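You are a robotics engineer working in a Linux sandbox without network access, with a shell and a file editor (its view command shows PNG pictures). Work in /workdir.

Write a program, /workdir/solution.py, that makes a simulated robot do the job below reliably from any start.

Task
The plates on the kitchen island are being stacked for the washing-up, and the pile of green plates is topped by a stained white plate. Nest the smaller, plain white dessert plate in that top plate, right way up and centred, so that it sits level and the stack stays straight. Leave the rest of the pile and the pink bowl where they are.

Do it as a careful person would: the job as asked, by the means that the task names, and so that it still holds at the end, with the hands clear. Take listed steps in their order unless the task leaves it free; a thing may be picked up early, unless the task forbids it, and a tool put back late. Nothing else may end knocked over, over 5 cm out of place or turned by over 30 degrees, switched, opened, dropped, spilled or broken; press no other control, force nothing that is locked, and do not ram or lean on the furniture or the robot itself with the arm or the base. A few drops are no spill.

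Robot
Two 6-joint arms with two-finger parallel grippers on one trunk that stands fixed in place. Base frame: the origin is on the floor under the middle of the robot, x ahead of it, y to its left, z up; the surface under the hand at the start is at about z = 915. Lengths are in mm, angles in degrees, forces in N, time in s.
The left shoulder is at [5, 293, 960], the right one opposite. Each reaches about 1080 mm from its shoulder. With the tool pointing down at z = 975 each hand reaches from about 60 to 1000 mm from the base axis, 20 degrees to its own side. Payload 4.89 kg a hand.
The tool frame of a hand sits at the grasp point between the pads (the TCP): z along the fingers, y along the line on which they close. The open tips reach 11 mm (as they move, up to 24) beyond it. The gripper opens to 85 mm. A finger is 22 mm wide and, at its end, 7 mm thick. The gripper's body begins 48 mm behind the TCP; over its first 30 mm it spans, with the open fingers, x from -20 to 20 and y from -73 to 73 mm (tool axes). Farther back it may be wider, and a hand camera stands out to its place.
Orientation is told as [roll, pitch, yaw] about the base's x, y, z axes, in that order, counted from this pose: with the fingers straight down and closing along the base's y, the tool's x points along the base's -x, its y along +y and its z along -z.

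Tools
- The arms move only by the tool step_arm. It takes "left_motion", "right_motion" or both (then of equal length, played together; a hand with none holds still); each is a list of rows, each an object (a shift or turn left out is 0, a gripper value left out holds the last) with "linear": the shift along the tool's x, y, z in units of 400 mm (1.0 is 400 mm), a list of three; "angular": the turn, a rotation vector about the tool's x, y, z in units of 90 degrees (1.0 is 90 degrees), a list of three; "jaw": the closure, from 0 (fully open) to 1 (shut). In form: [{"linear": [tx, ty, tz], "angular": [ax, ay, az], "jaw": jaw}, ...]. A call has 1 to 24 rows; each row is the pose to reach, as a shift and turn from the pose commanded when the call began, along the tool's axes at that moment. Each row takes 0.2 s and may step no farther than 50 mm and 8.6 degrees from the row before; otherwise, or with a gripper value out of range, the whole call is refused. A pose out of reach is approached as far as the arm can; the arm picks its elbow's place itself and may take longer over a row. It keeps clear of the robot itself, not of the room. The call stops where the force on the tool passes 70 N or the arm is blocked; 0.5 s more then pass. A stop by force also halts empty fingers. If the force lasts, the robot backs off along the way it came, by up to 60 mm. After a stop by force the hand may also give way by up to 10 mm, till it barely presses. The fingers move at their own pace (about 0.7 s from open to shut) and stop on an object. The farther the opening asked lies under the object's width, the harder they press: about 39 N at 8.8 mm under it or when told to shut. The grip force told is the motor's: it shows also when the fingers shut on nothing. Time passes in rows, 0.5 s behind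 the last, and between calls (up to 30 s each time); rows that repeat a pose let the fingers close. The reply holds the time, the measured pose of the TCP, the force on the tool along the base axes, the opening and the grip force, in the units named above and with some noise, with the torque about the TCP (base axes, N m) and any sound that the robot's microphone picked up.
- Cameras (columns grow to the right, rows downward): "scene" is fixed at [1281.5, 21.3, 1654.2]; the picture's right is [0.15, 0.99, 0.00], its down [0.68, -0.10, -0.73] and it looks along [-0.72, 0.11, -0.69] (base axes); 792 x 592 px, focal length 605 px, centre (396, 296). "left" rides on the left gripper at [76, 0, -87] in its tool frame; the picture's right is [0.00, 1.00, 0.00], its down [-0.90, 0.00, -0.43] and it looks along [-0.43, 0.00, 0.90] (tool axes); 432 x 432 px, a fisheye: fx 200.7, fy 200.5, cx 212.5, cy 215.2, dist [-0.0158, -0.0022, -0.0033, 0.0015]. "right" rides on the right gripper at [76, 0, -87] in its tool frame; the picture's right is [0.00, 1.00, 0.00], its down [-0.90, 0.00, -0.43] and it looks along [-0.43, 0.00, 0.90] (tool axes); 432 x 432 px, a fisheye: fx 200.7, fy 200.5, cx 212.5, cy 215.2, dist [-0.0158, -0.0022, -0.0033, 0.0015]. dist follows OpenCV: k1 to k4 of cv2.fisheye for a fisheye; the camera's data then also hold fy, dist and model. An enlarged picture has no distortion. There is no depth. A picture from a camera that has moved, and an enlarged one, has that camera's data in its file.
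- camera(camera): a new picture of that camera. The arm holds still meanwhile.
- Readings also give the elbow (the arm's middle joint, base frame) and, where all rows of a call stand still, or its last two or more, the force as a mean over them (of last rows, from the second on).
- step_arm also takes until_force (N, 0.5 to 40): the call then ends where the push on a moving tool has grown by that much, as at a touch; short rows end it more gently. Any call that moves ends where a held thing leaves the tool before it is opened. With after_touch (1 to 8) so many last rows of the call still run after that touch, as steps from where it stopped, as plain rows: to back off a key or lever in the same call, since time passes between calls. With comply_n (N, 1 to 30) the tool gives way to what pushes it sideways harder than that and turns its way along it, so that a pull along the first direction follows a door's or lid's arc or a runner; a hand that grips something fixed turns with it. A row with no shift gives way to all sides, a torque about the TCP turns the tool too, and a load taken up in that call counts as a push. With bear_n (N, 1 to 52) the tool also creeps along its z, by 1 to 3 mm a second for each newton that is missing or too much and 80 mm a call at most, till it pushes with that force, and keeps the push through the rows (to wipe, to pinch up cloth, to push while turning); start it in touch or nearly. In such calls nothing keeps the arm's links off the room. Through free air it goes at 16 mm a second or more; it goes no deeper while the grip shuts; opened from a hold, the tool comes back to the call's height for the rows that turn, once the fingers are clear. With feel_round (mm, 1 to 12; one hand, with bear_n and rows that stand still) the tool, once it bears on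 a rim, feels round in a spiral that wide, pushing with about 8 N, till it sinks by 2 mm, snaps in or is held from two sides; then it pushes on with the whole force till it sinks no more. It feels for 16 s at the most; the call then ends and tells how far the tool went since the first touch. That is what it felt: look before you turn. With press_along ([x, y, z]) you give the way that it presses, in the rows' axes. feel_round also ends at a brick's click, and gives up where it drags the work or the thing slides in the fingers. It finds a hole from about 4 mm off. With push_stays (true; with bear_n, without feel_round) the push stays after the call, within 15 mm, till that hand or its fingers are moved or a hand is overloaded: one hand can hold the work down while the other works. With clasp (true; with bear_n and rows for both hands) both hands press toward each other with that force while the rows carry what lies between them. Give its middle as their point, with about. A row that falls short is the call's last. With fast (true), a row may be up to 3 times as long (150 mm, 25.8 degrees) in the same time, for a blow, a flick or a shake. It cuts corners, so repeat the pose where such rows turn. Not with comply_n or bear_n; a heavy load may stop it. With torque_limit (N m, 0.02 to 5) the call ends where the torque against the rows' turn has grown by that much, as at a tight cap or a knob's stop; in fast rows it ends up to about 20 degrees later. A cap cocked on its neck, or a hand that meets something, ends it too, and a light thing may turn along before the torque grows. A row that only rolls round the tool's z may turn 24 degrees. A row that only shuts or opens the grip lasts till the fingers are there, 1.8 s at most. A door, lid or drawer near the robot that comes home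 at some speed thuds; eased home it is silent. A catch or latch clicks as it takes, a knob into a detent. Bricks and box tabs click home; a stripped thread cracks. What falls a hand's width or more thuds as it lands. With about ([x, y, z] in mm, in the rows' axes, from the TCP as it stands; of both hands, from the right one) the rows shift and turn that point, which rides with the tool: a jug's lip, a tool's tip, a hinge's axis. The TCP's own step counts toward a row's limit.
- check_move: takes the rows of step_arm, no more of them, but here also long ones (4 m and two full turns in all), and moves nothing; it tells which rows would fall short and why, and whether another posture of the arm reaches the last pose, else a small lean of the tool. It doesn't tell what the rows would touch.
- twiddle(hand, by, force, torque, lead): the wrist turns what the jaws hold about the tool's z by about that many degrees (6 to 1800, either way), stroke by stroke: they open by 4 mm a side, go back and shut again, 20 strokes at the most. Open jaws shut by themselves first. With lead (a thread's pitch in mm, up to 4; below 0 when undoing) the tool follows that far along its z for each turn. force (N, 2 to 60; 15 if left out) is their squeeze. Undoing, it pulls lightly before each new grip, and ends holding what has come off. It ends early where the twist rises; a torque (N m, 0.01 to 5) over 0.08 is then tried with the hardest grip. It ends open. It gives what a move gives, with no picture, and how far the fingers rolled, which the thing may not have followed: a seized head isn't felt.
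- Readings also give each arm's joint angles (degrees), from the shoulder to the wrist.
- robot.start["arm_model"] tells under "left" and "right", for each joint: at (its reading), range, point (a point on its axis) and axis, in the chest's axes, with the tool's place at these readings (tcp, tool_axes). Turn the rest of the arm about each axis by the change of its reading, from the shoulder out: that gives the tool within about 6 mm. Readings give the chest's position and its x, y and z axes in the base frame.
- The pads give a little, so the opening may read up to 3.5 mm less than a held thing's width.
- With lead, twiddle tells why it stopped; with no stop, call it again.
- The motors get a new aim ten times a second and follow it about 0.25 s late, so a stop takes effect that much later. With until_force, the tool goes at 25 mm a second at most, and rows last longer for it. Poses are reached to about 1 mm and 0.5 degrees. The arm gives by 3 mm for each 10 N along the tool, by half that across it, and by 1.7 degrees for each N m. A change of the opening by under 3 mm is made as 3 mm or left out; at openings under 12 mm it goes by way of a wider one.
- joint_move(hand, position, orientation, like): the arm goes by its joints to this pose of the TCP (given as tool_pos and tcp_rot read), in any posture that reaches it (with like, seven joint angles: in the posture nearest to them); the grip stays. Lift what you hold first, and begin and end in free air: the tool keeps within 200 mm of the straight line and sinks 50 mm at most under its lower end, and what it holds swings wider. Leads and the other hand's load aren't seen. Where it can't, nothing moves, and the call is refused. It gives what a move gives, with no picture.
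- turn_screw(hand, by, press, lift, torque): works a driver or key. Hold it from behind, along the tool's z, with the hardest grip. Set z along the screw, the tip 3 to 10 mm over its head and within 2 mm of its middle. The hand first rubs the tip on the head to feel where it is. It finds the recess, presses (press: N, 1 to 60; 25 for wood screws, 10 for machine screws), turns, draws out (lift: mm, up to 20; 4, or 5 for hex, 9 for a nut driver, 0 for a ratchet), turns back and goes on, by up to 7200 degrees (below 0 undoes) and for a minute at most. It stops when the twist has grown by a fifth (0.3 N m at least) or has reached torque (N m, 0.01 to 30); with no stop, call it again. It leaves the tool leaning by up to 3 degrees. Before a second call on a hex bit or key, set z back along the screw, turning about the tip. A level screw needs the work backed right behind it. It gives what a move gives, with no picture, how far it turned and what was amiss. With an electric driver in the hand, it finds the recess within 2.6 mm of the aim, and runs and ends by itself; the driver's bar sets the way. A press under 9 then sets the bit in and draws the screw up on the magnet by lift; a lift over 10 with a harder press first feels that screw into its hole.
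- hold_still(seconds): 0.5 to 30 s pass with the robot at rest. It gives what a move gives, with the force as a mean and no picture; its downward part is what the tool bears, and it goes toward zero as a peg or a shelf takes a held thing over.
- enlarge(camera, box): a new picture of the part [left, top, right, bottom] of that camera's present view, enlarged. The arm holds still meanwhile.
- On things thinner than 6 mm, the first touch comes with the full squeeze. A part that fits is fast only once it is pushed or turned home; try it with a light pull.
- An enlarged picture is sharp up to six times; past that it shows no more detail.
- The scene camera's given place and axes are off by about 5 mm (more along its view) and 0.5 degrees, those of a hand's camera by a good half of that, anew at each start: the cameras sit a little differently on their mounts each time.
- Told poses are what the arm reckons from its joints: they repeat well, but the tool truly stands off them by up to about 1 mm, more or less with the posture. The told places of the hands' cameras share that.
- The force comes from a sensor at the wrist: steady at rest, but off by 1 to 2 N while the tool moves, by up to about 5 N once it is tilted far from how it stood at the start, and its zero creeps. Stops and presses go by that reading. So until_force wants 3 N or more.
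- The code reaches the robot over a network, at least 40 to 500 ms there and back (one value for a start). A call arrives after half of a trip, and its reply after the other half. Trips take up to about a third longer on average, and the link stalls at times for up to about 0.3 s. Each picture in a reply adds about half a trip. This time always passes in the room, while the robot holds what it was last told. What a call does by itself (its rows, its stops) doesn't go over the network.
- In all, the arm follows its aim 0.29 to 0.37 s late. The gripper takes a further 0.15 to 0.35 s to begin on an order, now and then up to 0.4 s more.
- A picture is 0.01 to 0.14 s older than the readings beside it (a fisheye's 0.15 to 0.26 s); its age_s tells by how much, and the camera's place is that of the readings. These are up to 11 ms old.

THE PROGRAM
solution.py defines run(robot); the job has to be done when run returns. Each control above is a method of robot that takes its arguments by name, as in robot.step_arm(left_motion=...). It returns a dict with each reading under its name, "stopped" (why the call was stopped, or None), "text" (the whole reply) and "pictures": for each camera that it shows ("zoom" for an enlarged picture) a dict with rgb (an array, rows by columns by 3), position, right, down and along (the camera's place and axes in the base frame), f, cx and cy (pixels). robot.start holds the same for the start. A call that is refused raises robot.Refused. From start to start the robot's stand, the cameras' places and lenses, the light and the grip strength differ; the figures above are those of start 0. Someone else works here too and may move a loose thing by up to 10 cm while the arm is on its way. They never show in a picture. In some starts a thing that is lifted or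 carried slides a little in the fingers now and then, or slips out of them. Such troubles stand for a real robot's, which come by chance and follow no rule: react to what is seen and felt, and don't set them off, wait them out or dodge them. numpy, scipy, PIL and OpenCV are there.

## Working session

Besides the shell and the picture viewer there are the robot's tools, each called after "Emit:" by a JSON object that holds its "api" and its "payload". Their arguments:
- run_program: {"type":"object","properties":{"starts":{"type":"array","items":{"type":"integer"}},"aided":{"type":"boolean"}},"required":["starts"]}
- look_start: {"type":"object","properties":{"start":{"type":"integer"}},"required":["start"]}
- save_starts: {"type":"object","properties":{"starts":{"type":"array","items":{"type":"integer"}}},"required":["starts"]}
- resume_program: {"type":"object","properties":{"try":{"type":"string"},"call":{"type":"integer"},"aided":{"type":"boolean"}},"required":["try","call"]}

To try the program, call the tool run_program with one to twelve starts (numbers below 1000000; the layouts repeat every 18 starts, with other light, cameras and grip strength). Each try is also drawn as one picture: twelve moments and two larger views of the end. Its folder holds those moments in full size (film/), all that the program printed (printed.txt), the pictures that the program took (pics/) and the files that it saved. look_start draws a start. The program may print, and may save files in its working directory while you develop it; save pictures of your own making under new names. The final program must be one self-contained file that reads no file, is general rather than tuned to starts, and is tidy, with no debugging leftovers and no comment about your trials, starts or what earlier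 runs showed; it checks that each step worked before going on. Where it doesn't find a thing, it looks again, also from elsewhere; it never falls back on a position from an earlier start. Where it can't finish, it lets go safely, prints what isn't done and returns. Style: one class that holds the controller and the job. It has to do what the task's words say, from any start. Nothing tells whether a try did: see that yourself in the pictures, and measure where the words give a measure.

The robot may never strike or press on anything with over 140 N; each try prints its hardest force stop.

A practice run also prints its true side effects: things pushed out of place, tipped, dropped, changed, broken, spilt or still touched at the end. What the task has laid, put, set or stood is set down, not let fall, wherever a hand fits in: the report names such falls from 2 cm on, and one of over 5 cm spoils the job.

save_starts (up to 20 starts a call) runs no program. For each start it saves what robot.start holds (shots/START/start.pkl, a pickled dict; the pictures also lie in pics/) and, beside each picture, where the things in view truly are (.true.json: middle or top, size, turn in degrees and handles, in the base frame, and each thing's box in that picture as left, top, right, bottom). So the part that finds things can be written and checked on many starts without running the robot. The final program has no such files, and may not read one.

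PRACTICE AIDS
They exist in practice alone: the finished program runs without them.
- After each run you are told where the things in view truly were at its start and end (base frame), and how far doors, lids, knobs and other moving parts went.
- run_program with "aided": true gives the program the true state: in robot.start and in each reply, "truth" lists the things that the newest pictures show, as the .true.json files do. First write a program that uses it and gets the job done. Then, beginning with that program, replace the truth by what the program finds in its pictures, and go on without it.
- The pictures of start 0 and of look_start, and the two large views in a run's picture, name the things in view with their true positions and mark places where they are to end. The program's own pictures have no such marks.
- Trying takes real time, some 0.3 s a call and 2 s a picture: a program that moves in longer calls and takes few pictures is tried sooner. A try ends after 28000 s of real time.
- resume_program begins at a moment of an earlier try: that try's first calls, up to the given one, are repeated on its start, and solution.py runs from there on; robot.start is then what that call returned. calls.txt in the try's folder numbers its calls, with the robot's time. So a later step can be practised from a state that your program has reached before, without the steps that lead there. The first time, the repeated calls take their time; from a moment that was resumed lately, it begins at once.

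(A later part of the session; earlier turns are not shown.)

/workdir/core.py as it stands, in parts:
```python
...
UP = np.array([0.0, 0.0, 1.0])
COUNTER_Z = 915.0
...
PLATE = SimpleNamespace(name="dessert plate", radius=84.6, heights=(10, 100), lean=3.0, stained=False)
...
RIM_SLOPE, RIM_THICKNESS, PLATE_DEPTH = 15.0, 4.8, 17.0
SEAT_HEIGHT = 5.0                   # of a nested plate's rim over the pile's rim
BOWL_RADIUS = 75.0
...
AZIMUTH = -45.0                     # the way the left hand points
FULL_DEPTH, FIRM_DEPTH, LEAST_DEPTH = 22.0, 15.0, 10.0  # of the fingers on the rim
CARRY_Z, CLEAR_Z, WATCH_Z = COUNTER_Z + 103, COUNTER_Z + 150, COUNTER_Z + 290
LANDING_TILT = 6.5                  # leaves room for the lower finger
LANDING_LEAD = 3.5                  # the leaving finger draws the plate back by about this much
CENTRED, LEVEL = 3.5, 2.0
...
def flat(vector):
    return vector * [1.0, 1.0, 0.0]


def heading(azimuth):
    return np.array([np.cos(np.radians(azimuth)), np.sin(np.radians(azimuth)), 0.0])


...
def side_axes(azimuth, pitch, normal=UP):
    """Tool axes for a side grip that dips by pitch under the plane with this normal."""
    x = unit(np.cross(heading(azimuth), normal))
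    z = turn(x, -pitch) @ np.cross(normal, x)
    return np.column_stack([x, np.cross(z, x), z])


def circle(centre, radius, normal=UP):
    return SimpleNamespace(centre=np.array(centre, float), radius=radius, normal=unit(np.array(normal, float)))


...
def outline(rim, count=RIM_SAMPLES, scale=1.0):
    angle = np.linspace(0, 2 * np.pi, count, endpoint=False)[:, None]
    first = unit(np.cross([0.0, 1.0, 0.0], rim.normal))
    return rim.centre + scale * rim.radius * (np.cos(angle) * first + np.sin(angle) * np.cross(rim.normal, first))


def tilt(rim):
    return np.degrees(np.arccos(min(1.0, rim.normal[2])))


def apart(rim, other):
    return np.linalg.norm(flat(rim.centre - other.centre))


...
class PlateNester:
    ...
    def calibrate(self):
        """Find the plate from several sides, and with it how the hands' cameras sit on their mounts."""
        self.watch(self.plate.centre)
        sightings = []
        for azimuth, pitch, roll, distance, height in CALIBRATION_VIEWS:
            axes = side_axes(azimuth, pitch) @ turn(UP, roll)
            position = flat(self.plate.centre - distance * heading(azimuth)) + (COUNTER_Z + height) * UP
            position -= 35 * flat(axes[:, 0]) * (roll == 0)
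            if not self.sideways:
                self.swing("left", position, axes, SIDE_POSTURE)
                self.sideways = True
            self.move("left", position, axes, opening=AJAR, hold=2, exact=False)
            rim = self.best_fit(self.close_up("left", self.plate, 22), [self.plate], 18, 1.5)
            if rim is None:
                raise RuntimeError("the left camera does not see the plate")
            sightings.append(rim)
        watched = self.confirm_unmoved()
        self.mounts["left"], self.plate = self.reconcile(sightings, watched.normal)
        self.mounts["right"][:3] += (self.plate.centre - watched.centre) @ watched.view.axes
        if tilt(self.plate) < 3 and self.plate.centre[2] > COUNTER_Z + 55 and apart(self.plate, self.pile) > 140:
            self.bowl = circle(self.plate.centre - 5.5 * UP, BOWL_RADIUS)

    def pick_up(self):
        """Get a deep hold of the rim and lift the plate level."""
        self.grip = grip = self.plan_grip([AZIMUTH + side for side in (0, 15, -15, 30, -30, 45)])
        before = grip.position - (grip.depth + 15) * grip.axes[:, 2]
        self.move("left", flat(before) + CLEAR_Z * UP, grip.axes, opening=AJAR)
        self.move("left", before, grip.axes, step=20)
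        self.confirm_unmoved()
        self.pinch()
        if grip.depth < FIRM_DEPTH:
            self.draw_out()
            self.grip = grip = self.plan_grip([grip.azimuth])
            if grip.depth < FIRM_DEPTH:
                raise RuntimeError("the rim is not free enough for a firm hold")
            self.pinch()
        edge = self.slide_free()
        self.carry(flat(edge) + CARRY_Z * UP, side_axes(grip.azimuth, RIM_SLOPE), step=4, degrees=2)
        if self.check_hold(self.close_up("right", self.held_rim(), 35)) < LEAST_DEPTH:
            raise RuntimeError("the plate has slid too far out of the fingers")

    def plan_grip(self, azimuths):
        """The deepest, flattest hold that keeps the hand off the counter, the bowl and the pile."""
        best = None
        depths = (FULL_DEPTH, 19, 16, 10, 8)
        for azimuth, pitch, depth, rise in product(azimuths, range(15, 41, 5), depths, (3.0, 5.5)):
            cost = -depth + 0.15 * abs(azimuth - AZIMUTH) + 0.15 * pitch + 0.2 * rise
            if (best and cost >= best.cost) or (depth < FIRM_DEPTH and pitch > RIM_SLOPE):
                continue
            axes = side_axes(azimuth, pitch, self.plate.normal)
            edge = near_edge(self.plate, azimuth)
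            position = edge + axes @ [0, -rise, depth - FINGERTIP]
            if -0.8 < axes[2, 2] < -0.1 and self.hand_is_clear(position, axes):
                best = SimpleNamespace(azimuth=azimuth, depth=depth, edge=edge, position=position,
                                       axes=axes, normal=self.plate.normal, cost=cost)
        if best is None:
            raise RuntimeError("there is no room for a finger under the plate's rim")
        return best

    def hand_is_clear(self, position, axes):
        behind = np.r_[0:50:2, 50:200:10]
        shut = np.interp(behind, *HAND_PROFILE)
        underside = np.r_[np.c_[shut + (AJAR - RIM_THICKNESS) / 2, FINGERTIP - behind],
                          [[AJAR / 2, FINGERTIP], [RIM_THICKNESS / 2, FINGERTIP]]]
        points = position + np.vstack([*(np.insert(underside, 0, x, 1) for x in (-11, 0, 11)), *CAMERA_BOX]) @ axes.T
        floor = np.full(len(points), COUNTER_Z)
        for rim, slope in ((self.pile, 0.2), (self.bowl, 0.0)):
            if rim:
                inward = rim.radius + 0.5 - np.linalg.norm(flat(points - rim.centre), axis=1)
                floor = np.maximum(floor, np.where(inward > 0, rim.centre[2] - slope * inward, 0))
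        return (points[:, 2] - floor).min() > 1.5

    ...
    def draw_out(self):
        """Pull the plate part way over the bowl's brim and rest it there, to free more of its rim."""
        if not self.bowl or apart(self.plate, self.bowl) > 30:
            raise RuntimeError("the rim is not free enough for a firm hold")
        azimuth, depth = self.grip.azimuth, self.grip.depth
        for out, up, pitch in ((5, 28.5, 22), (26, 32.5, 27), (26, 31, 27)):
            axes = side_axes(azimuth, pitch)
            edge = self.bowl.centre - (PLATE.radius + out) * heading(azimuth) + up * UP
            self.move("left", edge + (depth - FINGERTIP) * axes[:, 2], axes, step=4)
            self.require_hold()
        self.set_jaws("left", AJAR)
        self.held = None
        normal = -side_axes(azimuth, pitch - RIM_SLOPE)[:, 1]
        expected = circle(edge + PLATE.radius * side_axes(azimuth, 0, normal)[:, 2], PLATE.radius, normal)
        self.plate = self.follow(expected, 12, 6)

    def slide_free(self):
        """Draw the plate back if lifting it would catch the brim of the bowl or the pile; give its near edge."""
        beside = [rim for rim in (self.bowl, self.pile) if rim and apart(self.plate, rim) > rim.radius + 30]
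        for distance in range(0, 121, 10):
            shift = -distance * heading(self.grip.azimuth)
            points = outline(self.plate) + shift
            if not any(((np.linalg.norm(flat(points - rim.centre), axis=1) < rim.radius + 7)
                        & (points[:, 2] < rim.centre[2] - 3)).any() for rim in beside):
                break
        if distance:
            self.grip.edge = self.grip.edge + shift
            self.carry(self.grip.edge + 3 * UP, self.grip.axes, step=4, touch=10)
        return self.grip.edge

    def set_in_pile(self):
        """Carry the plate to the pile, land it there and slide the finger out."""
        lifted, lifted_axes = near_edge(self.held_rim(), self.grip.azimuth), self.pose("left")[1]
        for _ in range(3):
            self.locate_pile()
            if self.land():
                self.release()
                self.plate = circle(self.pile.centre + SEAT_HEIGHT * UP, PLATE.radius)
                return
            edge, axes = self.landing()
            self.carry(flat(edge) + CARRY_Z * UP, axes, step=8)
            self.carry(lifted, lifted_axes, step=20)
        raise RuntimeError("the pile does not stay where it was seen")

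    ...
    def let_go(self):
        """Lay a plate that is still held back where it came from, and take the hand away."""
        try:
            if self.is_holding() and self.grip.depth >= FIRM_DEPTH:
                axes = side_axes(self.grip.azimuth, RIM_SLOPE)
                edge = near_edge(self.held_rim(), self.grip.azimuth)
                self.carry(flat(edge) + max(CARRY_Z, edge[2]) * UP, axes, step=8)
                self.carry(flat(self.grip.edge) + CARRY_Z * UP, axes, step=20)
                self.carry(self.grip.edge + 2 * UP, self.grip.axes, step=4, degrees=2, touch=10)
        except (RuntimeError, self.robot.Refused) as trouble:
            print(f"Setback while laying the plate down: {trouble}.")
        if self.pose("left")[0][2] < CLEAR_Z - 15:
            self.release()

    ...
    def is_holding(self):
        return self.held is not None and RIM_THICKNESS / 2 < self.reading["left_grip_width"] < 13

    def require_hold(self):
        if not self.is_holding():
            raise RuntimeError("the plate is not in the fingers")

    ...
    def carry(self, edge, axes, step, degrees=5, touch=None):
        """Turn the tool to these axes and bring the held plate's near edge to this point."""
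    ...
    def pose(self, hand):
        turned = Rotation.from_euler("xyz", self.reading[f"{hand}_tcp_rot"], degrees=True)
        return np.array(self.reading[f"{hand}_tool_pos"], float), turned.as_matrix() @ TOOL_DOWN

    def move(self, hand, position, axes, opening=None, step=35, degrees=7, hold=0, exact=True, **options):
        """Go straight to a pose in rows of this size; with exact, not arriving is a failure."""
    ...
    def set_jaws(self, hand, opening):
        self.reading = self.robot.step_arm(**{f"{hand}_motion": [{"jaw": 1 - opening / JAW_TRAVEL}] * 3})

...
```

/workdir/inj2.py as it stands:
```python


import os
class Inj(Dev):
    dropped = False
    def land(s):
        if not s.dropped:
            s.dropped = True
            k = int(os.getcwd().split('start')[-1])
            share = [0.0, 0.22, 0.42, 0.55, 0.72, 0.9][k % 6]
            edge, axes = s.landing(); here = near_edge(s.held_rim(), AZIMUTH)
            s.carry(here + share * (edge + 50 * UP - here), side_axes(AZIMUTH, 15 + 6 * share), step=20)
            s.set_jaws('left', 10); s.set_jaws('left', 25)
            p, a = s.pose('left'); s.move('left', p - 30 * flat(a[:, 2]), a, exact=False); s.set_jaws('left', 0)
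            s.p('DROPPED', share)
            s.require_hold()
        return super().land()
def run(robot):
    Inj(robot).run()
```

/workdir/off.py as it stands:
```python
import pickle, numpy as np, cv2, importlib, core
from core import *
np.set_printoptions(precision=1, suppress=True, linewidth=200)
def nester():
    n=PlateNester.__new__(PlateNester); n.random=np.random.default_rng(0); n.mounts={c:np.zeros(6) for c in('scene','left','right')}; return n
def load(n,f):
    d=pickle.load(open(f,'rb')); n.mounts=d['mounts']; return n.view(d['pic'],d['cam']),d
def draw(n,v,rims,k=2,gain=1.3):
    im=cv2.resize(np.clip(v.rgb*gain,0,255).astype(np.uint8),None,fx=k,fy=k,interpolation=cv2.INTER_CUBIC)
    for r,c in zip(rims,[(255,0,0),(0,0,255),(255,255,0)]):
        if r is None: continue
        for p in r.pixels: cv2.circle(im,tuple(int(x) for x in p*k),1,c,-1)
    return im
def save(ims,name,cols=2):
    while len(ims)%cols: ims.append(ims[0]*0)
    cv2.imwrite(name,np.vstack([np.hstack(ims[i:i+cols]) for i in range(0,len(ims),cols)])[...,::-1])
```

```bash
cd /workdir && awk '/DROPPED/{f=1} f' runs/017_start7/log.txt | grep -v "^ " | cut -c1-150 | head -14; python3 - <<'E'
s=open('core.py').read()
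def rep(a,b):
    global s
    assert s.count(a)==1,(a,s.count(a)); s=s.replace(a,b)
rep('''        if tilt(self.plate) < 3 and self.plate.centre[2] > COUNTER_Z + 55 and apart(self.plate, self.pile) > 140:
            self.bowl = circle(self.plate.centre - 5.5 * UP, BOWL_RADIUS)
''','''        height = self.plate.centre[2] - COUNTER_Z
        if tilt(self.plate) < 3 and height > 55 and apart(self.plate, self.pile) > 140:
            self.bowl = circle(self.plate.centre - 5.5 * UP, BOWL_RADIUS)
        elif tilt(self.plate) < 2 and height < STANDING_HEIGHT + 4:
            self.plate = circle(flat(self.plate.centre) + (COUNTER_Z + STANDING_HEIGHT) * UP, PLATE.radius)
''')
rep('''SEAT_HEIGHT = 5.0 ''','''STANDING_HEIGHT = 18.5              # of the rim of a plate that stands on the counter
SEAT_HEIGHT = 5.0 ''')
rep('''        if grip.depth < FIRM_DEPTH:
            self.draw_out()''','''        if grip.depth < FIRM_DEPTH and self.is_on_bowl():
            self.draw_out()''')
rep('''        edge = self.slide_free()
        self.carry(flat(edge) + CARRY_Z * UP, side_axes(grip.azimuth, RIM_SLOPE), step=4, degrees=2)
''','''        self.slide_free()
        grip.lifted = True
        self.carry(flat(grip.edge) + CARRY_Z * UP, side_axes(grip.azimuth, RIM_SLOPE), step=4, degrees=2)
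''')
rep('''        depths = (FULL_DEPTH, 19, 16, 10, 8)
        for azimuth, pitch, depth, rise in product(azimuths, range(15, 41, 5), depths, (3.0, 5.5)):
            cost = -depth + 0.15 * abs(azimuth - AZIMUTH) + 0.15 * pitch + 0.2 * rise
            if (best and cost >= best.cost) or (depth < FIRM_DEPTH and pitch > RIM_SLOPE):
''','''        depths = (FULL_DEPTH, 19, 16, 13.5, 10, 8)
        for azimuth, pitch, depth, rise in product(azimuths, range(15, 41, 5), depths, (3.0, 5.5, 7.5)):
            cost = -depth + 0.15 * abs(azimuth - AZIMUTH) + 0.15 * pitch + 0.05 * rise ** 2
            if (best and cost >= best.cost) or (depth < FIRM_DEPTH and pitch > RIM_SLOPE and self.is_on_bowl()):
''')
rep('''                                       axes=axes, normal=self.plate.normal, cost=cost)''','''                                       axes=axes, cost=cost, lifted=False)''')
rep('''        if not self.bowl or apart(self.plate, self.bowl) > 30:
            raise RuntimeError("the rim is not free enough for a firm hold")
''','')
rep('''    def hand_is_clear(self''','''    def is_on_bowl(self):
        return self.bowl is not None and apart(self.plate, self.bowl) < 30

    def hand_is_clear(self''')
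rep('''catch the brim of the bowl or the pile; give its near edge."""''','''catch the brim of the bowl or the pile."""''')
rep('''            self.carry(self.grip.edge + 3 * UP, self.grip.axes, step=4, touch=10)
        return self.grip.edge
''','''            self.carry(self.grip.edge + 3 * UP, self.grip.axes, step=4, touch=10)
''')
rep('''if self.is_holding() and self.grip.depth >= FIRM_DEPTH:''','''if self.is_holding() and self.grip.lifted:''')
open('core.py','w').write(s)
E
grep -n "grip.normal" core.py
cat > t17.py <<'E'
from off import *
n=nester(); n.pile=circle([721,-42,955],97.6); n.bowl=circle([933,198,979],75)
az=[AZIMUTH + side for side in (0, 15, -15, 30, -30, 45)]
for p in (circle([798,132,933.5],84.6),circle([933,198,984.5],84.6),circle([827,78,933.5],84.6),circle([823,60,943],84.6,[.15,.15,1]),circle([913,218,990],84.6,[.15,-.15,1])):
    n.plate=p; g=n.plan_grip(az); print(g.azimuth,g.depth,np.degrees(np.arcsin(-g.axes[2,2])).round(1),((g.edge-g.position)@g.axes))
E
python3 t17.py; cat core.py dev.py inj2.py > solution.py
```

```text
DROPPED 0.22
SETBACK the plate is not in the fingers [([798.0, 132.0, 925.0], 0), ([721.0, -42.0, 945.0], 0), ([935.0, 198.0, 946.0], 0)]
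FIT p16 r84.6 none
FIND p17 scene dessert plate [797.4 130.2 929.6] tilt0.2 sup0.91/1.00 err[-0.6 -1.8 -5.4] ttilt0
FIT p18 r84.6 [797.3 132.1 933.2] d[-0.   1.9  3.6] tilt0.2 sup0.97/1.00 err[-0.7  0.1 -1.8] ttilt0
FIT p19 r97.6 [720.4 -42.1 953.8] d[-0.2 -0.   0.6] tilt0.0 sup0.85/0.86 err[-0.6 -0.1 -2.2] ttiltNone
FIT p20 r84.6 [797.2 132.7 933.5] d[-0.2  0.6  0.3] tilt0.2 sup0.88/1.00 err[-0.9  0.7 -1.5] ttilt0
FIT p21 r84.6 [797.8 132.1 932.7] d[ 0.5 -0.  -0.5] tilt0.1 sup0.97/1.00 err[-0.2  0.1 -2.3] ttilt0
FIT p22 r84.6 [797.3 132.5 933.7] d[0.  0.4 0.5] tilt0.1 sup0.97/1.00 err[-0.7  0.5 -1.3] ttilt0
FIT p23 r84.6 [797.4 132.4 933.3] d[0.1 0.3 0.1] tilt0.2 sup0.94/1.00 err[-0.6  0.4 -1.7] ttilt0
FIT p24 r84.6 [797.3 132.3 933.7] d[-0.   0.2  0.5] tilt0.2 sup0.95/1.00 err[-0.7  0.3 -1.3] ttilt0
RECON [3.4 2.1 0.5 0.1 0.2 0.1] [797.7 132.  932.8] tilt0.1 err[-0.3 -0.  -2.2] ttilt0
SETBACK there is no room for a finger under the plate's rim [([798.0, 132.0, 925.0], 0), ([721.0, -42.0, 945.0], 0), ([935.0, 198.0, 946.0], 0)]
FIT p25 r84.6 [797.7 131.8 932.8] d[ 0.  -0.2 -0.1] tilt0.3 sup0.95/1.00 err[-0.3 -0.2 -2.2] ttilt0
-45.0 16 30.0 [0.  7.5 7.5]
-45.0 10 15.0 [-0.   3.  13.5]
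-45.0 16 30.0 [0.  7.5 7.5]
-45.0 22.0 29.3 [0.  3.  1.5]
-45.0 22.0 27.0 [-0.   3.   1.5]
```

Emit:
{"api": "run_program", "payload": {"starts": [7,13,19,25], "aided": true}}

```text
start 7: the program ran to its end; ended at 132 s after 88 calls; force stops 0; side effects: none; picture: runs/018_start7/film.png
truly, at the start (base frame, mm): snack plate middle [933.0, 198.0, 976.0], turned -135.0 degrees; lunch plate top [721.0, -42.0, 940.0], turned -135.0 degrees; lunch plate middle [721.0, -42.0, 945.0], turned -135.0 degrees; side plate middle [721.0, -42.0, 940.0], turned -135.0 degrees; side plate middle [721.0, -42.0, 935.0], turned -135.0 degrees; side plate middle [721.0, -42.0, 930.0], turned -135.0 degrees; side plate middle [721.0, -42.0, 925.0], turned -135.0 degrees
truly, at the end (base frame, mm): snack plate middle [721.0, -41.0, 950.0], turned -129.0 degrees; lunch plate top [721.0, -42.0, 940.0], turned -135.0 degrees; lunch plate middle [721.0, -42.0, 945.0], turned -135.0 degrees; side plate middle [721.0, -42.0, 940.0], turned -135.0 degrees; side plate middle [721.0, -42.0, 935.0], turned -135.0 degrees; side plate middle [721.0, -42.0, 930.0], turned -135.0 degrees; side plate middle [721.0, -42.0, 925.0], turned -135.0 degrees; pen middle [877.0, -141.0, 919.0], turned -60.0 degrees; cereal bowl middle [944.0, 211.0, 946.0], turned -118.0 degrees
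Setback: the plate is not in the fingers.
Done: the plate is nested 1.3 mm off centre, tilted 0.1 degrees.

start 13: the program ran to its end; ended at 124 s after 88 calls; force stops 0; side effects: none; picture: runs/018_start13/film.png
truly, at the start (base frame, mm): snack plate middle [933.0, 127.0, 976.0], turned -135.0 degrees; lunch plate top [721.0, -113.0, 940.0], turned -135.0 degrees; lunch plate middle [721.0, -113.0, 945.0], turned -135.0 degrees; side plate middle [721.0, -113.0, 940.0], turned -135.0 degrees; side plate middle [721.0, -113.0, 935.0], turned -135.0 degrees; side plate middle [721.0, -113.0, 930.0], turned -135.0 degrees; side plate middle [721.0, -113.0, 925.0], turned -135.0 degrees
truly, at the end (base frame, mm): snack plate middle [720.0, -112.0, 950.0], turned -143.0 degrees; lunch plate top [721.0, -113.0, 940.0], turned -135.0 degrees; lunch plate middle [721.0, -113.0, 945.0], turned -135.0 degrees; side plate middle [721.0, -113.0, 940.0], turned -135.0 degrees; side plate middle [721.0, -113.0, 935.0], turned -135.0 degrees; side plate middle [721.0, -113.0, 930.0], turned -135.0 degrees; side plate middle [721.0, -113.0, 925.0], turned -135.0 degrees; pen middle [877.0, -212.0, 919.0], turned -60.0 degrees; cereal bowl middle [934.0, 128.0, 946.0], turned -135.0 degrees
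Setback: the plate is not in the fingers.
Done: the plate is nested 1.3 mm off centre, tilted 0.4 degrees.

start 19: the program ran to its end; ended at 118 s after 80 calls; force stops 0; side effects: none; picture: runs/018_start19/film.png
truly, at the start (base frame, mm): snack plate middle [898.0, 163.0, 976.0], turned -135.0 degrees; lunch plate top [686.0, -78.0, 940.0], turned -135.0 degrees; lunch plate middle [686.0, -78.0, 945.0], turned -135.0 degrees
truly, at the end (base frame, mm): snack plate middle [685.0, -77.0, 950.0], turned -168.0 degrees; lunch plate top [686.0, -78.0, 940.0], turned -135.0 degrees; lunch plate middle [686.0, -78.0, 945.0], turned -135.0 degrees; side plate middle [686.0, -78.0, 940.0], turned -135.0 degrees; side plate middle [686.0, -78.0, 935.0], turned -135.0 degrees; side plate middle [686.0, -78.0, 930.0], turned -135.0 degrees; side plate middle [686.0, -78.0, 925.0], turned -135.0 degrees; pen middle [841.0, -177.0, 919.0], turned -60.0 degrees; cereal bowl middle [899.0, 163.0, 946.0], turned -135.0 degrees
Setback: the plate is not in the fingers.
Done: the plate is nested 0.6 mm off centre, tilted 0.3 degrees.

start 25: the program ran to its end; ended at 115 s after 79 calls; force stops 0; side effects: none; picture: runs/018_start25/film.png
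truly, at the start (base frame, mm): snack plate middle [933.0, 198.0, 976.0], turned -135.0 degrees; lunch plate top [721.0, -42.0, 940.0], turned -135.0 degrees; lunch plate middle [721.0, -42.0, 945.0], turned -135.0 degrees; side plate middle [721.0, -42.0, 940.0], turned -135.0 degrees; side plate middle [721.0, -42.0, 935.0], turned -135.0 degrees; side plate middle [721.0, -42.0, 930.0], turned -135.0 degrees; side plate middle [721.0, -42.0, 925.0], turned -135.0 degrees
truly, at the end (base frame, mm): snack plate middle [719.0, -40.0, 950.0], turned -134.0 degrees; lunch plate top [721.0, -42.0, 940.0], turned -135.0 degrees; lunch plate middle [721.0, -42.0, 945.0], turned -135.0 degrees; side plate middle [721.0, -42.0, 940.0], turned -135.0 degrees; side plate middle [721.0, -42.0, 935.0], turned -135.0 degrees; side plate middle [721.0, -42.0, 930.0], turned -135.0 degrees; side plate middle [721.0, -42.0, 925.0], turned -135.0 degrees; pen middle [877.0, -141.0, 919.0], turned -60.0 degrees; cereal bowl middle [950.0, 207.0, 946.0], turned -139.0 degrees
Setback: the plate is not in the fingers.
Done: the plate is nested 3.0 mm off centre, tilted 0.2 degrees.
```

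```bash
cd /workdir && for s in 7 25 19; do echo == $s; awk '/DROPPED/{f=1} f' runs/018_start$s/log.txt | grep -E "SETB|GRIP|HOLD|RECON" | cut -c1-150; done;  awk '/DROPPED/{f=1} f' runs/018_start7/log.txt | awk '/GRIP/{f=1} f' | head -12 | cut -c1-150; awk '/DROPPED/{f=1} f' runs/018_start25/log.txt | awk '/GRIP/{f=1} f' | head -12 | cut -c1-150
```

```text
== 7
SETBACK the plate is not in the fingers [([810.0, 131.0, 942.0], 21), ([721.0, -42.0, 945.0], 0), ([938.0, 206.0, 946.0], 0)]
RECON [4.  2.3 0.1 0.  0.1 0. ] [807.2 130.6 948.5] tilt21.3 err[ 0.5  1.  -2.9] ttilt21
GRIP -60.0 22.0 pitch25.8 cost-14.8
HOLD depth 22.4 pitch 15.8 [ -2.6 -20.8  82.2]
HOLD depth 22.6 pitch 15.4 [ -2.7 -21.2  81.9]
HOLD depth 22.6 pitch 15.5 [ -2.5 -21.2  81.9]
HOLD depth 22.7 pitch 15.1 [ -2.5 -21.9  81.6]
== 25
SETBACK the plate is not in the fingers [([800.0, 146.0, 943.0], 23), ([721.0, -42.0, 945.0], 0), ([935.0, 199.0, 946.0], 0)]
RECON [-2.1 -0.3  3.   0.  -0.1 -0. ] [797.4 144.4 949.5] tilt22.8 err[ 0.7  0.4 -2.7] ttilt23
GRIP -45.0 22.0 pitch27.6 cost-16.3
HOLD depth 21.2 pitch 15.6 [ -2.3 -21.1  83.4]
HOLD depth 20.7 pitch 15.4 [ -2.1 -21.5  83.8]
HOLD depth 20.8 pitch 15.2 [ -1.1 -21.8  83.7]
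HOLD depth 21.0 pitch 15.9 [ -1.  -22.7  83.2]
== 19
SETBACK the plate is not in the fingers [([784.0, 62.0, 933.0], 10), ([686.0, -78.0, 945.0], 0), ([899.0, 163.0, 946.0], 0)]
RECON [ 0.9 -2.2 -1.5  0.1 -0.3  0.1] [781.9  61.8 939.9] tilt9.5 err[-1.1  1.1 -2.9] ttilt10
GRIP -45.0 22.0 pitch31.3 cost-17.1
HOLD depth 13.3 pitch 14.6 [  2.1 -21.   91.6]
HOLD depth 9.4 pitch 14.2 [  2.6 -19.7  96. ]
HOLD depth 9.4 pitch 14.1 [  3.1 -20.3  95.9]
HOLD depth 9.2 pitch 14.0 [  2.9 -20.3  96. ]
GRIP -60.0 22.0 pitch25.8 cost-14.8
 step t86.1 l [742.6, 229.2, 1065.0] [-62.3, -21.3, 30.0] F[-0.2, 0.4, 1.7] w18.8 
 step t88.1 l [743.0, 229.2, 965.0] [-61.9, -21.2, 29.8] F[-0.6, 0.3, 2.1] w18.8 
FIT p25 r84.6 [807.2 130.6 948.4] d[-0. -0. -0.] tilt21.3 sup0.82/1.00 err[ 0.5  0.9 -2.9] ttilt21
 step t90.7 l [764.7, 203.4, 948.3] [-62.4, -21.2, 29.9] F[-0.5, 0.6, 1.3] w18.8 
FIT p26 r84.6 [806.9 130.3 949.1] d[-0.3 -0.2  0.6] tilt20.6 sup0.74/1.00 err[ 0.1  0.7 -2.3] ttilt21
 step t93.0 l [763.5, 202.3, 952.4] [-64.0, -21.6, 29.8] F[-3.3, -2.7, 9.1] w7.5 
 step t98.0 l [768.1, 204.8, 1021.3] [-73.4, 0.5, 30.8] F[-1.0, 0.0, -1.8] w4.3 
 step t99.6 l [764.7, 204.9, 1025.5] [-75.0, -0.2, 29.9] F[-0.4, -0.4, -1.7] w4.3 
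FIT p27 r84.6 [ 809.2  132.7 1024.3] d[  2.5  -0.3 -12.8] tilt0.8 sup0.91/1.00 err[ 0.2  0.6 -3.7] ttilt1
HOLD depth 22.4 pitch 15.8 [ -2.6 -20.8  82.2]
 step t101.9 r [662.3, -75.3, 1150.7] [-0.1, -21.2, 29.8] F[0.6, 0.0, -1.3] w85.3 
GRIP -45.0 22.0 pitch27.6 cost-16.3
 step t84.8 l [712.1, 223.0, 1064.4] [-60.0, -22.0, 44.9] F[-0.4, -0.1, -1.4] w18.7 
 step t86.8 l [710.9, 221.9, 963.6] [-59.8, -22.3, 45.3] F[-1.2, 0.1, -1.1] w18.7 
FIT p25 r84.6 [797.3 144.4 950.2] d[-0.2 -0.   0.7] tilt22.1 sup0.87/1.00 err[ 0.5  0.3 -2. ] ttilt23
 step t89.5 l [739.5, 204.8, 945.7] [-60.1, -22.6, 44.9] F[-1.2, 0.0, -2.0] w18.7 
FIT p26 r84.6 [797.2 144.3 950.3] d[-0.3 -0.1  0.8] tilt22.2 sup0.87/1.00 err[ 0.4  0.2 -1.9] ttilt23
 step t91.5 l [738.9, 204.3, 948.7] [-61.3, -22.7, 45.0] F[-2.2, -0.7, 4.6] w10.9 
 step t96.4 l [741.3, 207.4, 1021.0] [-74.0, 0.3, 45.2] F[0.2, -0.5, -3.8] w4.4 
FIT p27 r84.6 [ 803.9  148.4 1018.2] d[  5.1  -1.3 -22.3] tilt0.5 sup0.94/1.00 err[-0.2  0.4 -2.8] ttilt0
HOLD depth 21.2 pitch 15.6 [ -2.3 -21.1  83.4]
 step t98.9 r [662.9, -77.1, 1150.7] [-0.1, -21.6, 29.9] F[-0.2, 1.0, 1.0] w85.3 
FIT p28 r97.6 [721.  -42.5 953.3] d[ 0.   0.9 -1.9] tilt0.0 sup0.94/1.00 err[ 0.  -0.5 -2.7] ttiltNone
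```

```bash
cd /workdir && cat > inj3.py <<'E'


import os
class Inj(Dev):
    dropped = False
    def land(s):
        if not s.dropped:
            s.dropped = True
            k = int(os.getcwd().split('start')[-1])
            mid = (s.bowl.centre + s.pile.centre) / 2 + 8 * heading(45)
            L = flat(mid) + [75, 90, -100, 60][k % 4] * heading(135) - 85 * heading(-45)
            s.carry(L + CARRY_Z * UP, side_axes(AZIMUTH, 15), step=20)
            s.carry(L + 975 * UP, side_axes(AZIMUTH, 30), step=8)
            s.set_jaws('left', 10); s.set_jaws('left', 25)
            p, a = s.pose('left'); s.move('left', p - 30 * flat(a[:, 2]), a, exact=False); s.set_jaws('left', 0)
            s.p('DROPPED', k)
            s.require_hold()
        return super().land()
def run(robot):
    Inj(robot).run()
E
cat core.py dev.py inj3.py > solution.py
```

```text
(no output)
```

Emit:
{"api": "run_program", "payload": {"starts": [0,1,2,3], "aided": true}}

```text
start 0: the program ran to its end; ended at 129 s after 80 calls; force stops 0; side effects: none; picture: runs/019_start0/film.png
truly, at the start (base frame, mm): snack plate middle [969.0, 163.0, 976.0], turned -135.0 degrees; lunch plate top [757.0, -78.0, 940.0], turned -135.0 degrees; lunch plate middle [757.0, -78.0, 945.0], turned -135.0 degrees; side plate middle [757.0, -78.0, 940.0], turned -135.0 degrees; side plate middle [757.0, -78.0, 935.0], turned -135.0 degrees; side plate middle [757.0, -78.0, 930.0], turned -135.0 degrees; side plate middle [757.0, -78.0, 925.0], turned -135.0 degrees
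truly, at the end (base frame, mm): snack plate middle [755.0, -76.0, 950.0], turned -137.0 degrees; lunch plate top [757.0, -78.0, 940.0], turned -135.0 degrees; lunch plate middle [757.0, -78.0, 945.0], turned -135.0 degrees; side plate middle [757.0, -78.0, 940.0], turned -135.0 degrees; side plate middle [757.0, -78.0, 935.0], turned -135.0 degrees; side plate middle [757.0, -78.0, 930.0], turned -135.0 degrees; side plate middle [757.0, -78.0, 925.0], turned -135.0 degrees; pen middle [912.0, -177.0, 919.0], turned -60.0 degrees; cereal bowl middle [969.0, 163.0, 946.0], turned -135.0 degrees
Setback: the plate is not in the fingers.
Done: the plate is nested 2.4 mm off centre, tilted 0.2 degrees.

start 1: the program ran to its end; ended at 123 s after 79 calls; force stops 0; side effects: none; picture: runs/019_start1/film.png
truly, at the start (base frame, mm): snack plate middle [898.0, 163.0, 976.0], turned -135.0 degrees; lunch plate top [686.0, -78.0, 940.0], turned -135.0 degrees; lunch plate middle [686.0, -78.0, 945.0], turned -135.0 degrees; side plate middle [686.0, -78.0, 940.0], turned -135.0 degrees; side plate middle [686.0, -78.0, 935.0], turned -135.0 degrees; side plate middle [686.0, -78.0, 930.0], turned -135.0 degrees; side plate middle [686.0, -78.0, 925.0], turned -135.0 degrees; pen middle [841.0, -177.0, 919.0], turned -60.0 degrees
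truly, at the end (base frame, mm): snack plate middle [685.0, -76.0, 950.0], turned -135.0 degrees; lunch plate top [686.0, -78.0, 940.0], turned -135.0 degrees; lunch plate middle [686.0, -78.0, 945.0], turned -135.0 degrees; side plate middle [686.0, -78.0, 940.0], turned -135.0 degrees; side plate middle [686.0, -78.0, 935.0], turned -135.0 degrees; side plate middle [686.0, -78.0, 930.0], turned -135.0 degrees; side plate middle [686.0, -78.0, 925.0], turned -135.0 degrees; pen middle [841.0, -177.0, 919.0], turned -60.0 degrees; cereal bowl middle [898.0, 163.0, 946.0], turned -135.0 degrees
Setback: the plate is not in the fingers.
Done: the plate is nested 1.6 mm off centre, tilted 0.2 degrees.

start 2: the program ran to its end; ended at 190 s after 110 calls; force stops 0; side effects: none; picture: runs/019_start2/film.png
truly, at the start (base frame, mm): snack plate middle [933.0, 127.0, 976.0], turned -135.0 degrees; lunch plate top [721.0, -113.0, 940.0], turned -135.0 degrees; lunch plate middle [721.0, -113.0, 945.0], turned -135.0 degrees; side plate middle [721.0, -113.0, 940.0], turned -135.0 degrees; side plate middle [721.0, -113.0, 935.0], turned -135.0 degrees; side plate middle [721.0, -113.0, 930.0], turned -135.0 degrees; side plate middle [721.0, -113.0, 925.0], turned -135.0 degrees
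truly, at the end (base frame, mm): snack plate middle [720.0, -113.0, 950.0], turned -134.0 degrees; lunch plate top [721.0, -113.0, 940.0], turned -136.0 degrees; lunch plate middle [721.0, -113.0, 945.0], turned -136.0 degrees; side plate middle [721.0, -113.0, 940.0], turned -135.0 degrees; side plate middle [721.0, -113.0, 935.0], turned -135.0 degrees; side plate middle [721.0, -113.0, 930.0], turned -135.0 degrees; side plate middle [721.0, -113.0, 925.0], turned -135.0 degrees; pen middle [877.0, -212.0, 919.0], turned -60.0 degrees; cereal bowl middle [938.0, 136.0, 946.0], turned -136.0 degrees
Setback: the plate is not in the fingers.
Setback: the held plate is not to be seen.
Done: the plate is nested 1.4 mm off centre, tilted 0.2 degrees.

start 3: the program ran to its end; ended at 109 s after 80 calls; force stops 0; side effects: none; picture: runs/019_start3/film.png
truly, at the start (base frame, mm): snack plate middle [933.0, 198.0, 976.0], turned -135.0 degrees; lunch plate top [721.0, -42.0, 940.0], turned -135.0 degrees; lunch plate middle [721.0, -42.0, 945.0], turned -135.0 degrees; side plate middle [721.0, -42.0, 940.0], turned -135.0 degrees; side plate middle [721.0, -42.0, 935.0], turned -135.0 degrees; side plate middle [721.0, -42.0, 930.0], turned -135.0 degrees; side plate middle [721.0, -42.0, 925.0], turned -135.0 degrees
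truly, at the end (base frame, mm): snack plate middle [720.0, -41.0, 950.0], turned -135.0 degrees; lunch plate top [721.0, -42.0, 940.0], turned -135.0 degrees; lunch plate middle [721.0, -42.0, 945.0], turned -135.0 degrees; side plate middle [721.0, -42.0, 940.0], turned -135.0 degrees; side plate middle [721.0, -42.0, 935.0], turned -135.0 degrees; side plate middle [721.0, -42.0, 930.0], turned -135.0 degrees; side plate middle [721.0, -42.0, 925.0], turned -135.0 degrees; pen middle [877.0, -141.0, 919.0], turned -60.0 degrees; cereal bowl middle [933.0, 198.0, 946.0], turned -135.0 degrees
Setback: the plate is not in the fingers.
Done: the plate is nested 1.9 mm off centre, tilted 0.3 degrees.
```

```bash
cd /workdir && for s in 0 1 2 3; do echo == $s; awk '/DROPPED/{f=1} f' runs/019_start$s/log.txt | grep -E "SETB|GRIP|HOLD|RECON" | cut -c1-150 | head -14; done
```

```text
== 0
SETBACK the plate is not in the fingers [([814.0, 99.0, 925.0], 0), ([757.0, -78.0, 945.0], 0), ([969.0, 163.0, 946.0], 0)]
RECON [ 0.9 -1.   0.4 -0.2 -0.1  0.1] [813.6  99.7 933.5] tilt0.2 err[-0.4  0.7 -1.5] ttilt0
GRIP -45.0 16 pitch30.0 cost-8.7
HOLD depth 15.3 pitch 15.5 [  0.3 -21.6  89.4]
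HOLD depth 15.1 pitch 15.3 [  0.  -20.8  89.9]
HOLD depth 15.6 pitch 15.1 [  0.5 -21.2  89.2]
HOLD depth 15.3 pitch 15.5 [  1.3 -22.7  89.1]
== 1
SETBACK the plate is not in the fingers [([726.0, 121.0, 925.0], 0), ([686.0, -78.0, 945.0], 0), ([898.0, 163.0, 946.0], 0)]
RECON [-0.8  2.2  0.6 -0.1 -0.1 -0.1] [725.6 121.2 933.3] tilt0.0 err[-0.4  0.2 -1.7] ttilt0
GRIP -45.0 16 pitch30.0 cost-8.7
HOLD depth 15.9 pitch 15.5 [ -0.3 -21.5  88.9]
HOLD depth 15.8 pitch 15.2 [ -0.6 -20.7  89.2]
HOLD depth 16.0 pitch 15.0 [ -0.3 -21.   88.9]
HOLD depth 15.9 pitch 15.2 [  0.8 -22.4  88.6]
== 2
SETBACK the plate is not in the fingers [([896.0, -48.0, 925.0], 0), ([721.0, -113.0, 945.0], 0), ([933.0, 127.0, 946.0], 0)]
RECON [-0.7 -1.3  5.9 -0.1  0.1  0.2] [895.5 -48.1 933.3] tilt0.3 err[-0.6 -0.1 -1.7] ttilt0
GRIP -45.0 16 pitch30.0 cost-8.7
SETBACK the held plate is not to be seen [([815.0, 38.0, 993.0], 17), ([721.0, -113.0, 945.0], 0), ([938.0, 136.0, 946.0], 0)]
RECON [-0.5 -1.2  6.2 -0.1 -0.   0.1] [822.4  35.1 933.3] tilt0.1 err[ 0.4  0.1 -1.7] ttilt0
GRIP -45.0 16 pitch30.0 cost-8.7
HOLD depth 14.0 pitch 14.5 [ -0.1 -21.8  90.8]
HOLD depth 14.1 pitch 14.4 [ -0.4 -21.5  90.7]
HOLD depth 13.8 pitch 14.4 [ -0.1 -21.4  91.1]
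HOLD depth 14.2 pitch 14.6 [ -0.  -22.6  90.4]
== 3
SETBACK the plate is not in the fingers [([782.0, 135.0, 925.0], 0), ([721.0, -42.0, 945.0], 0), ([933.0, 198.0, 946.0], 0)]
RECON [ 2.   3.1 -3.1 -0.3 -0.4  0. ] [783.1 135.1 934.7] tilt0.1 err[ 1.1  0.1 -0.3] ttilt0
GRIP -45.0 16 pitch30.0 cost-8.7
HOLD depth 16.2 pitch 15.0 [ -0.6 -20.9  88.7]
HOLD depth 16.6 pitch 15.2 [ -0.2 -21.4  88.1]
HOLD depth 16.2 pitch 14.9 [  0.2 -21.5  88.5]
HOLD depth 16.3 pitch 15.8 [  0.8 -23.3  87.9]
```

```bash
cd /workdir && python3 - <<'E'
s=open('core.py').read()
a=s.index('    def slide_free(self):'); b=s.index('    def set_in_pile(self')
s=s[:a]+'''    def slide_free(self):
        """Slide the held plate aside if lifting it would catch the brim of the bowl or the pile."""
        grip = self.grip
        beside = [rim for rim in (self.bowl, self.pile) if rim and apart(self.plate, rim) > rim.radius + 30]

        def frees(shift):
            points = outline(self.plate) + shift
            caught = any(((np.linalg.norm(flat(points - rim.centre), axis=1) < rim.radius + 7)
                          & (points[:, 2] < rim.centre[2] - 3)).any() for rim in beside)
            return not caught and self.hand_is_clear(grip.position + shift, grip.axes)

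        shifts = (distance * heading(azimuth) for distance, azimuth in product(range(0, 101, 10), range(0, 360, 30)))
        shift = next(filter(frees, shifts), np.zeros(3))
        if shift.any():
            grip.edge = grip.edge + shift
            self.carry(grip.edge + 3 * UP, grip.axes, step=4, touch=10)

'''+s[b:]
s=s.replace('LANDING_LEAD = 3.5 ','LANDING_LEAD = 5.0 ')
open('core.py','w').write(s)
E
cat core.py dev.py > solution.py; awk 'length>120' core.py
```

```text
(no output)
```

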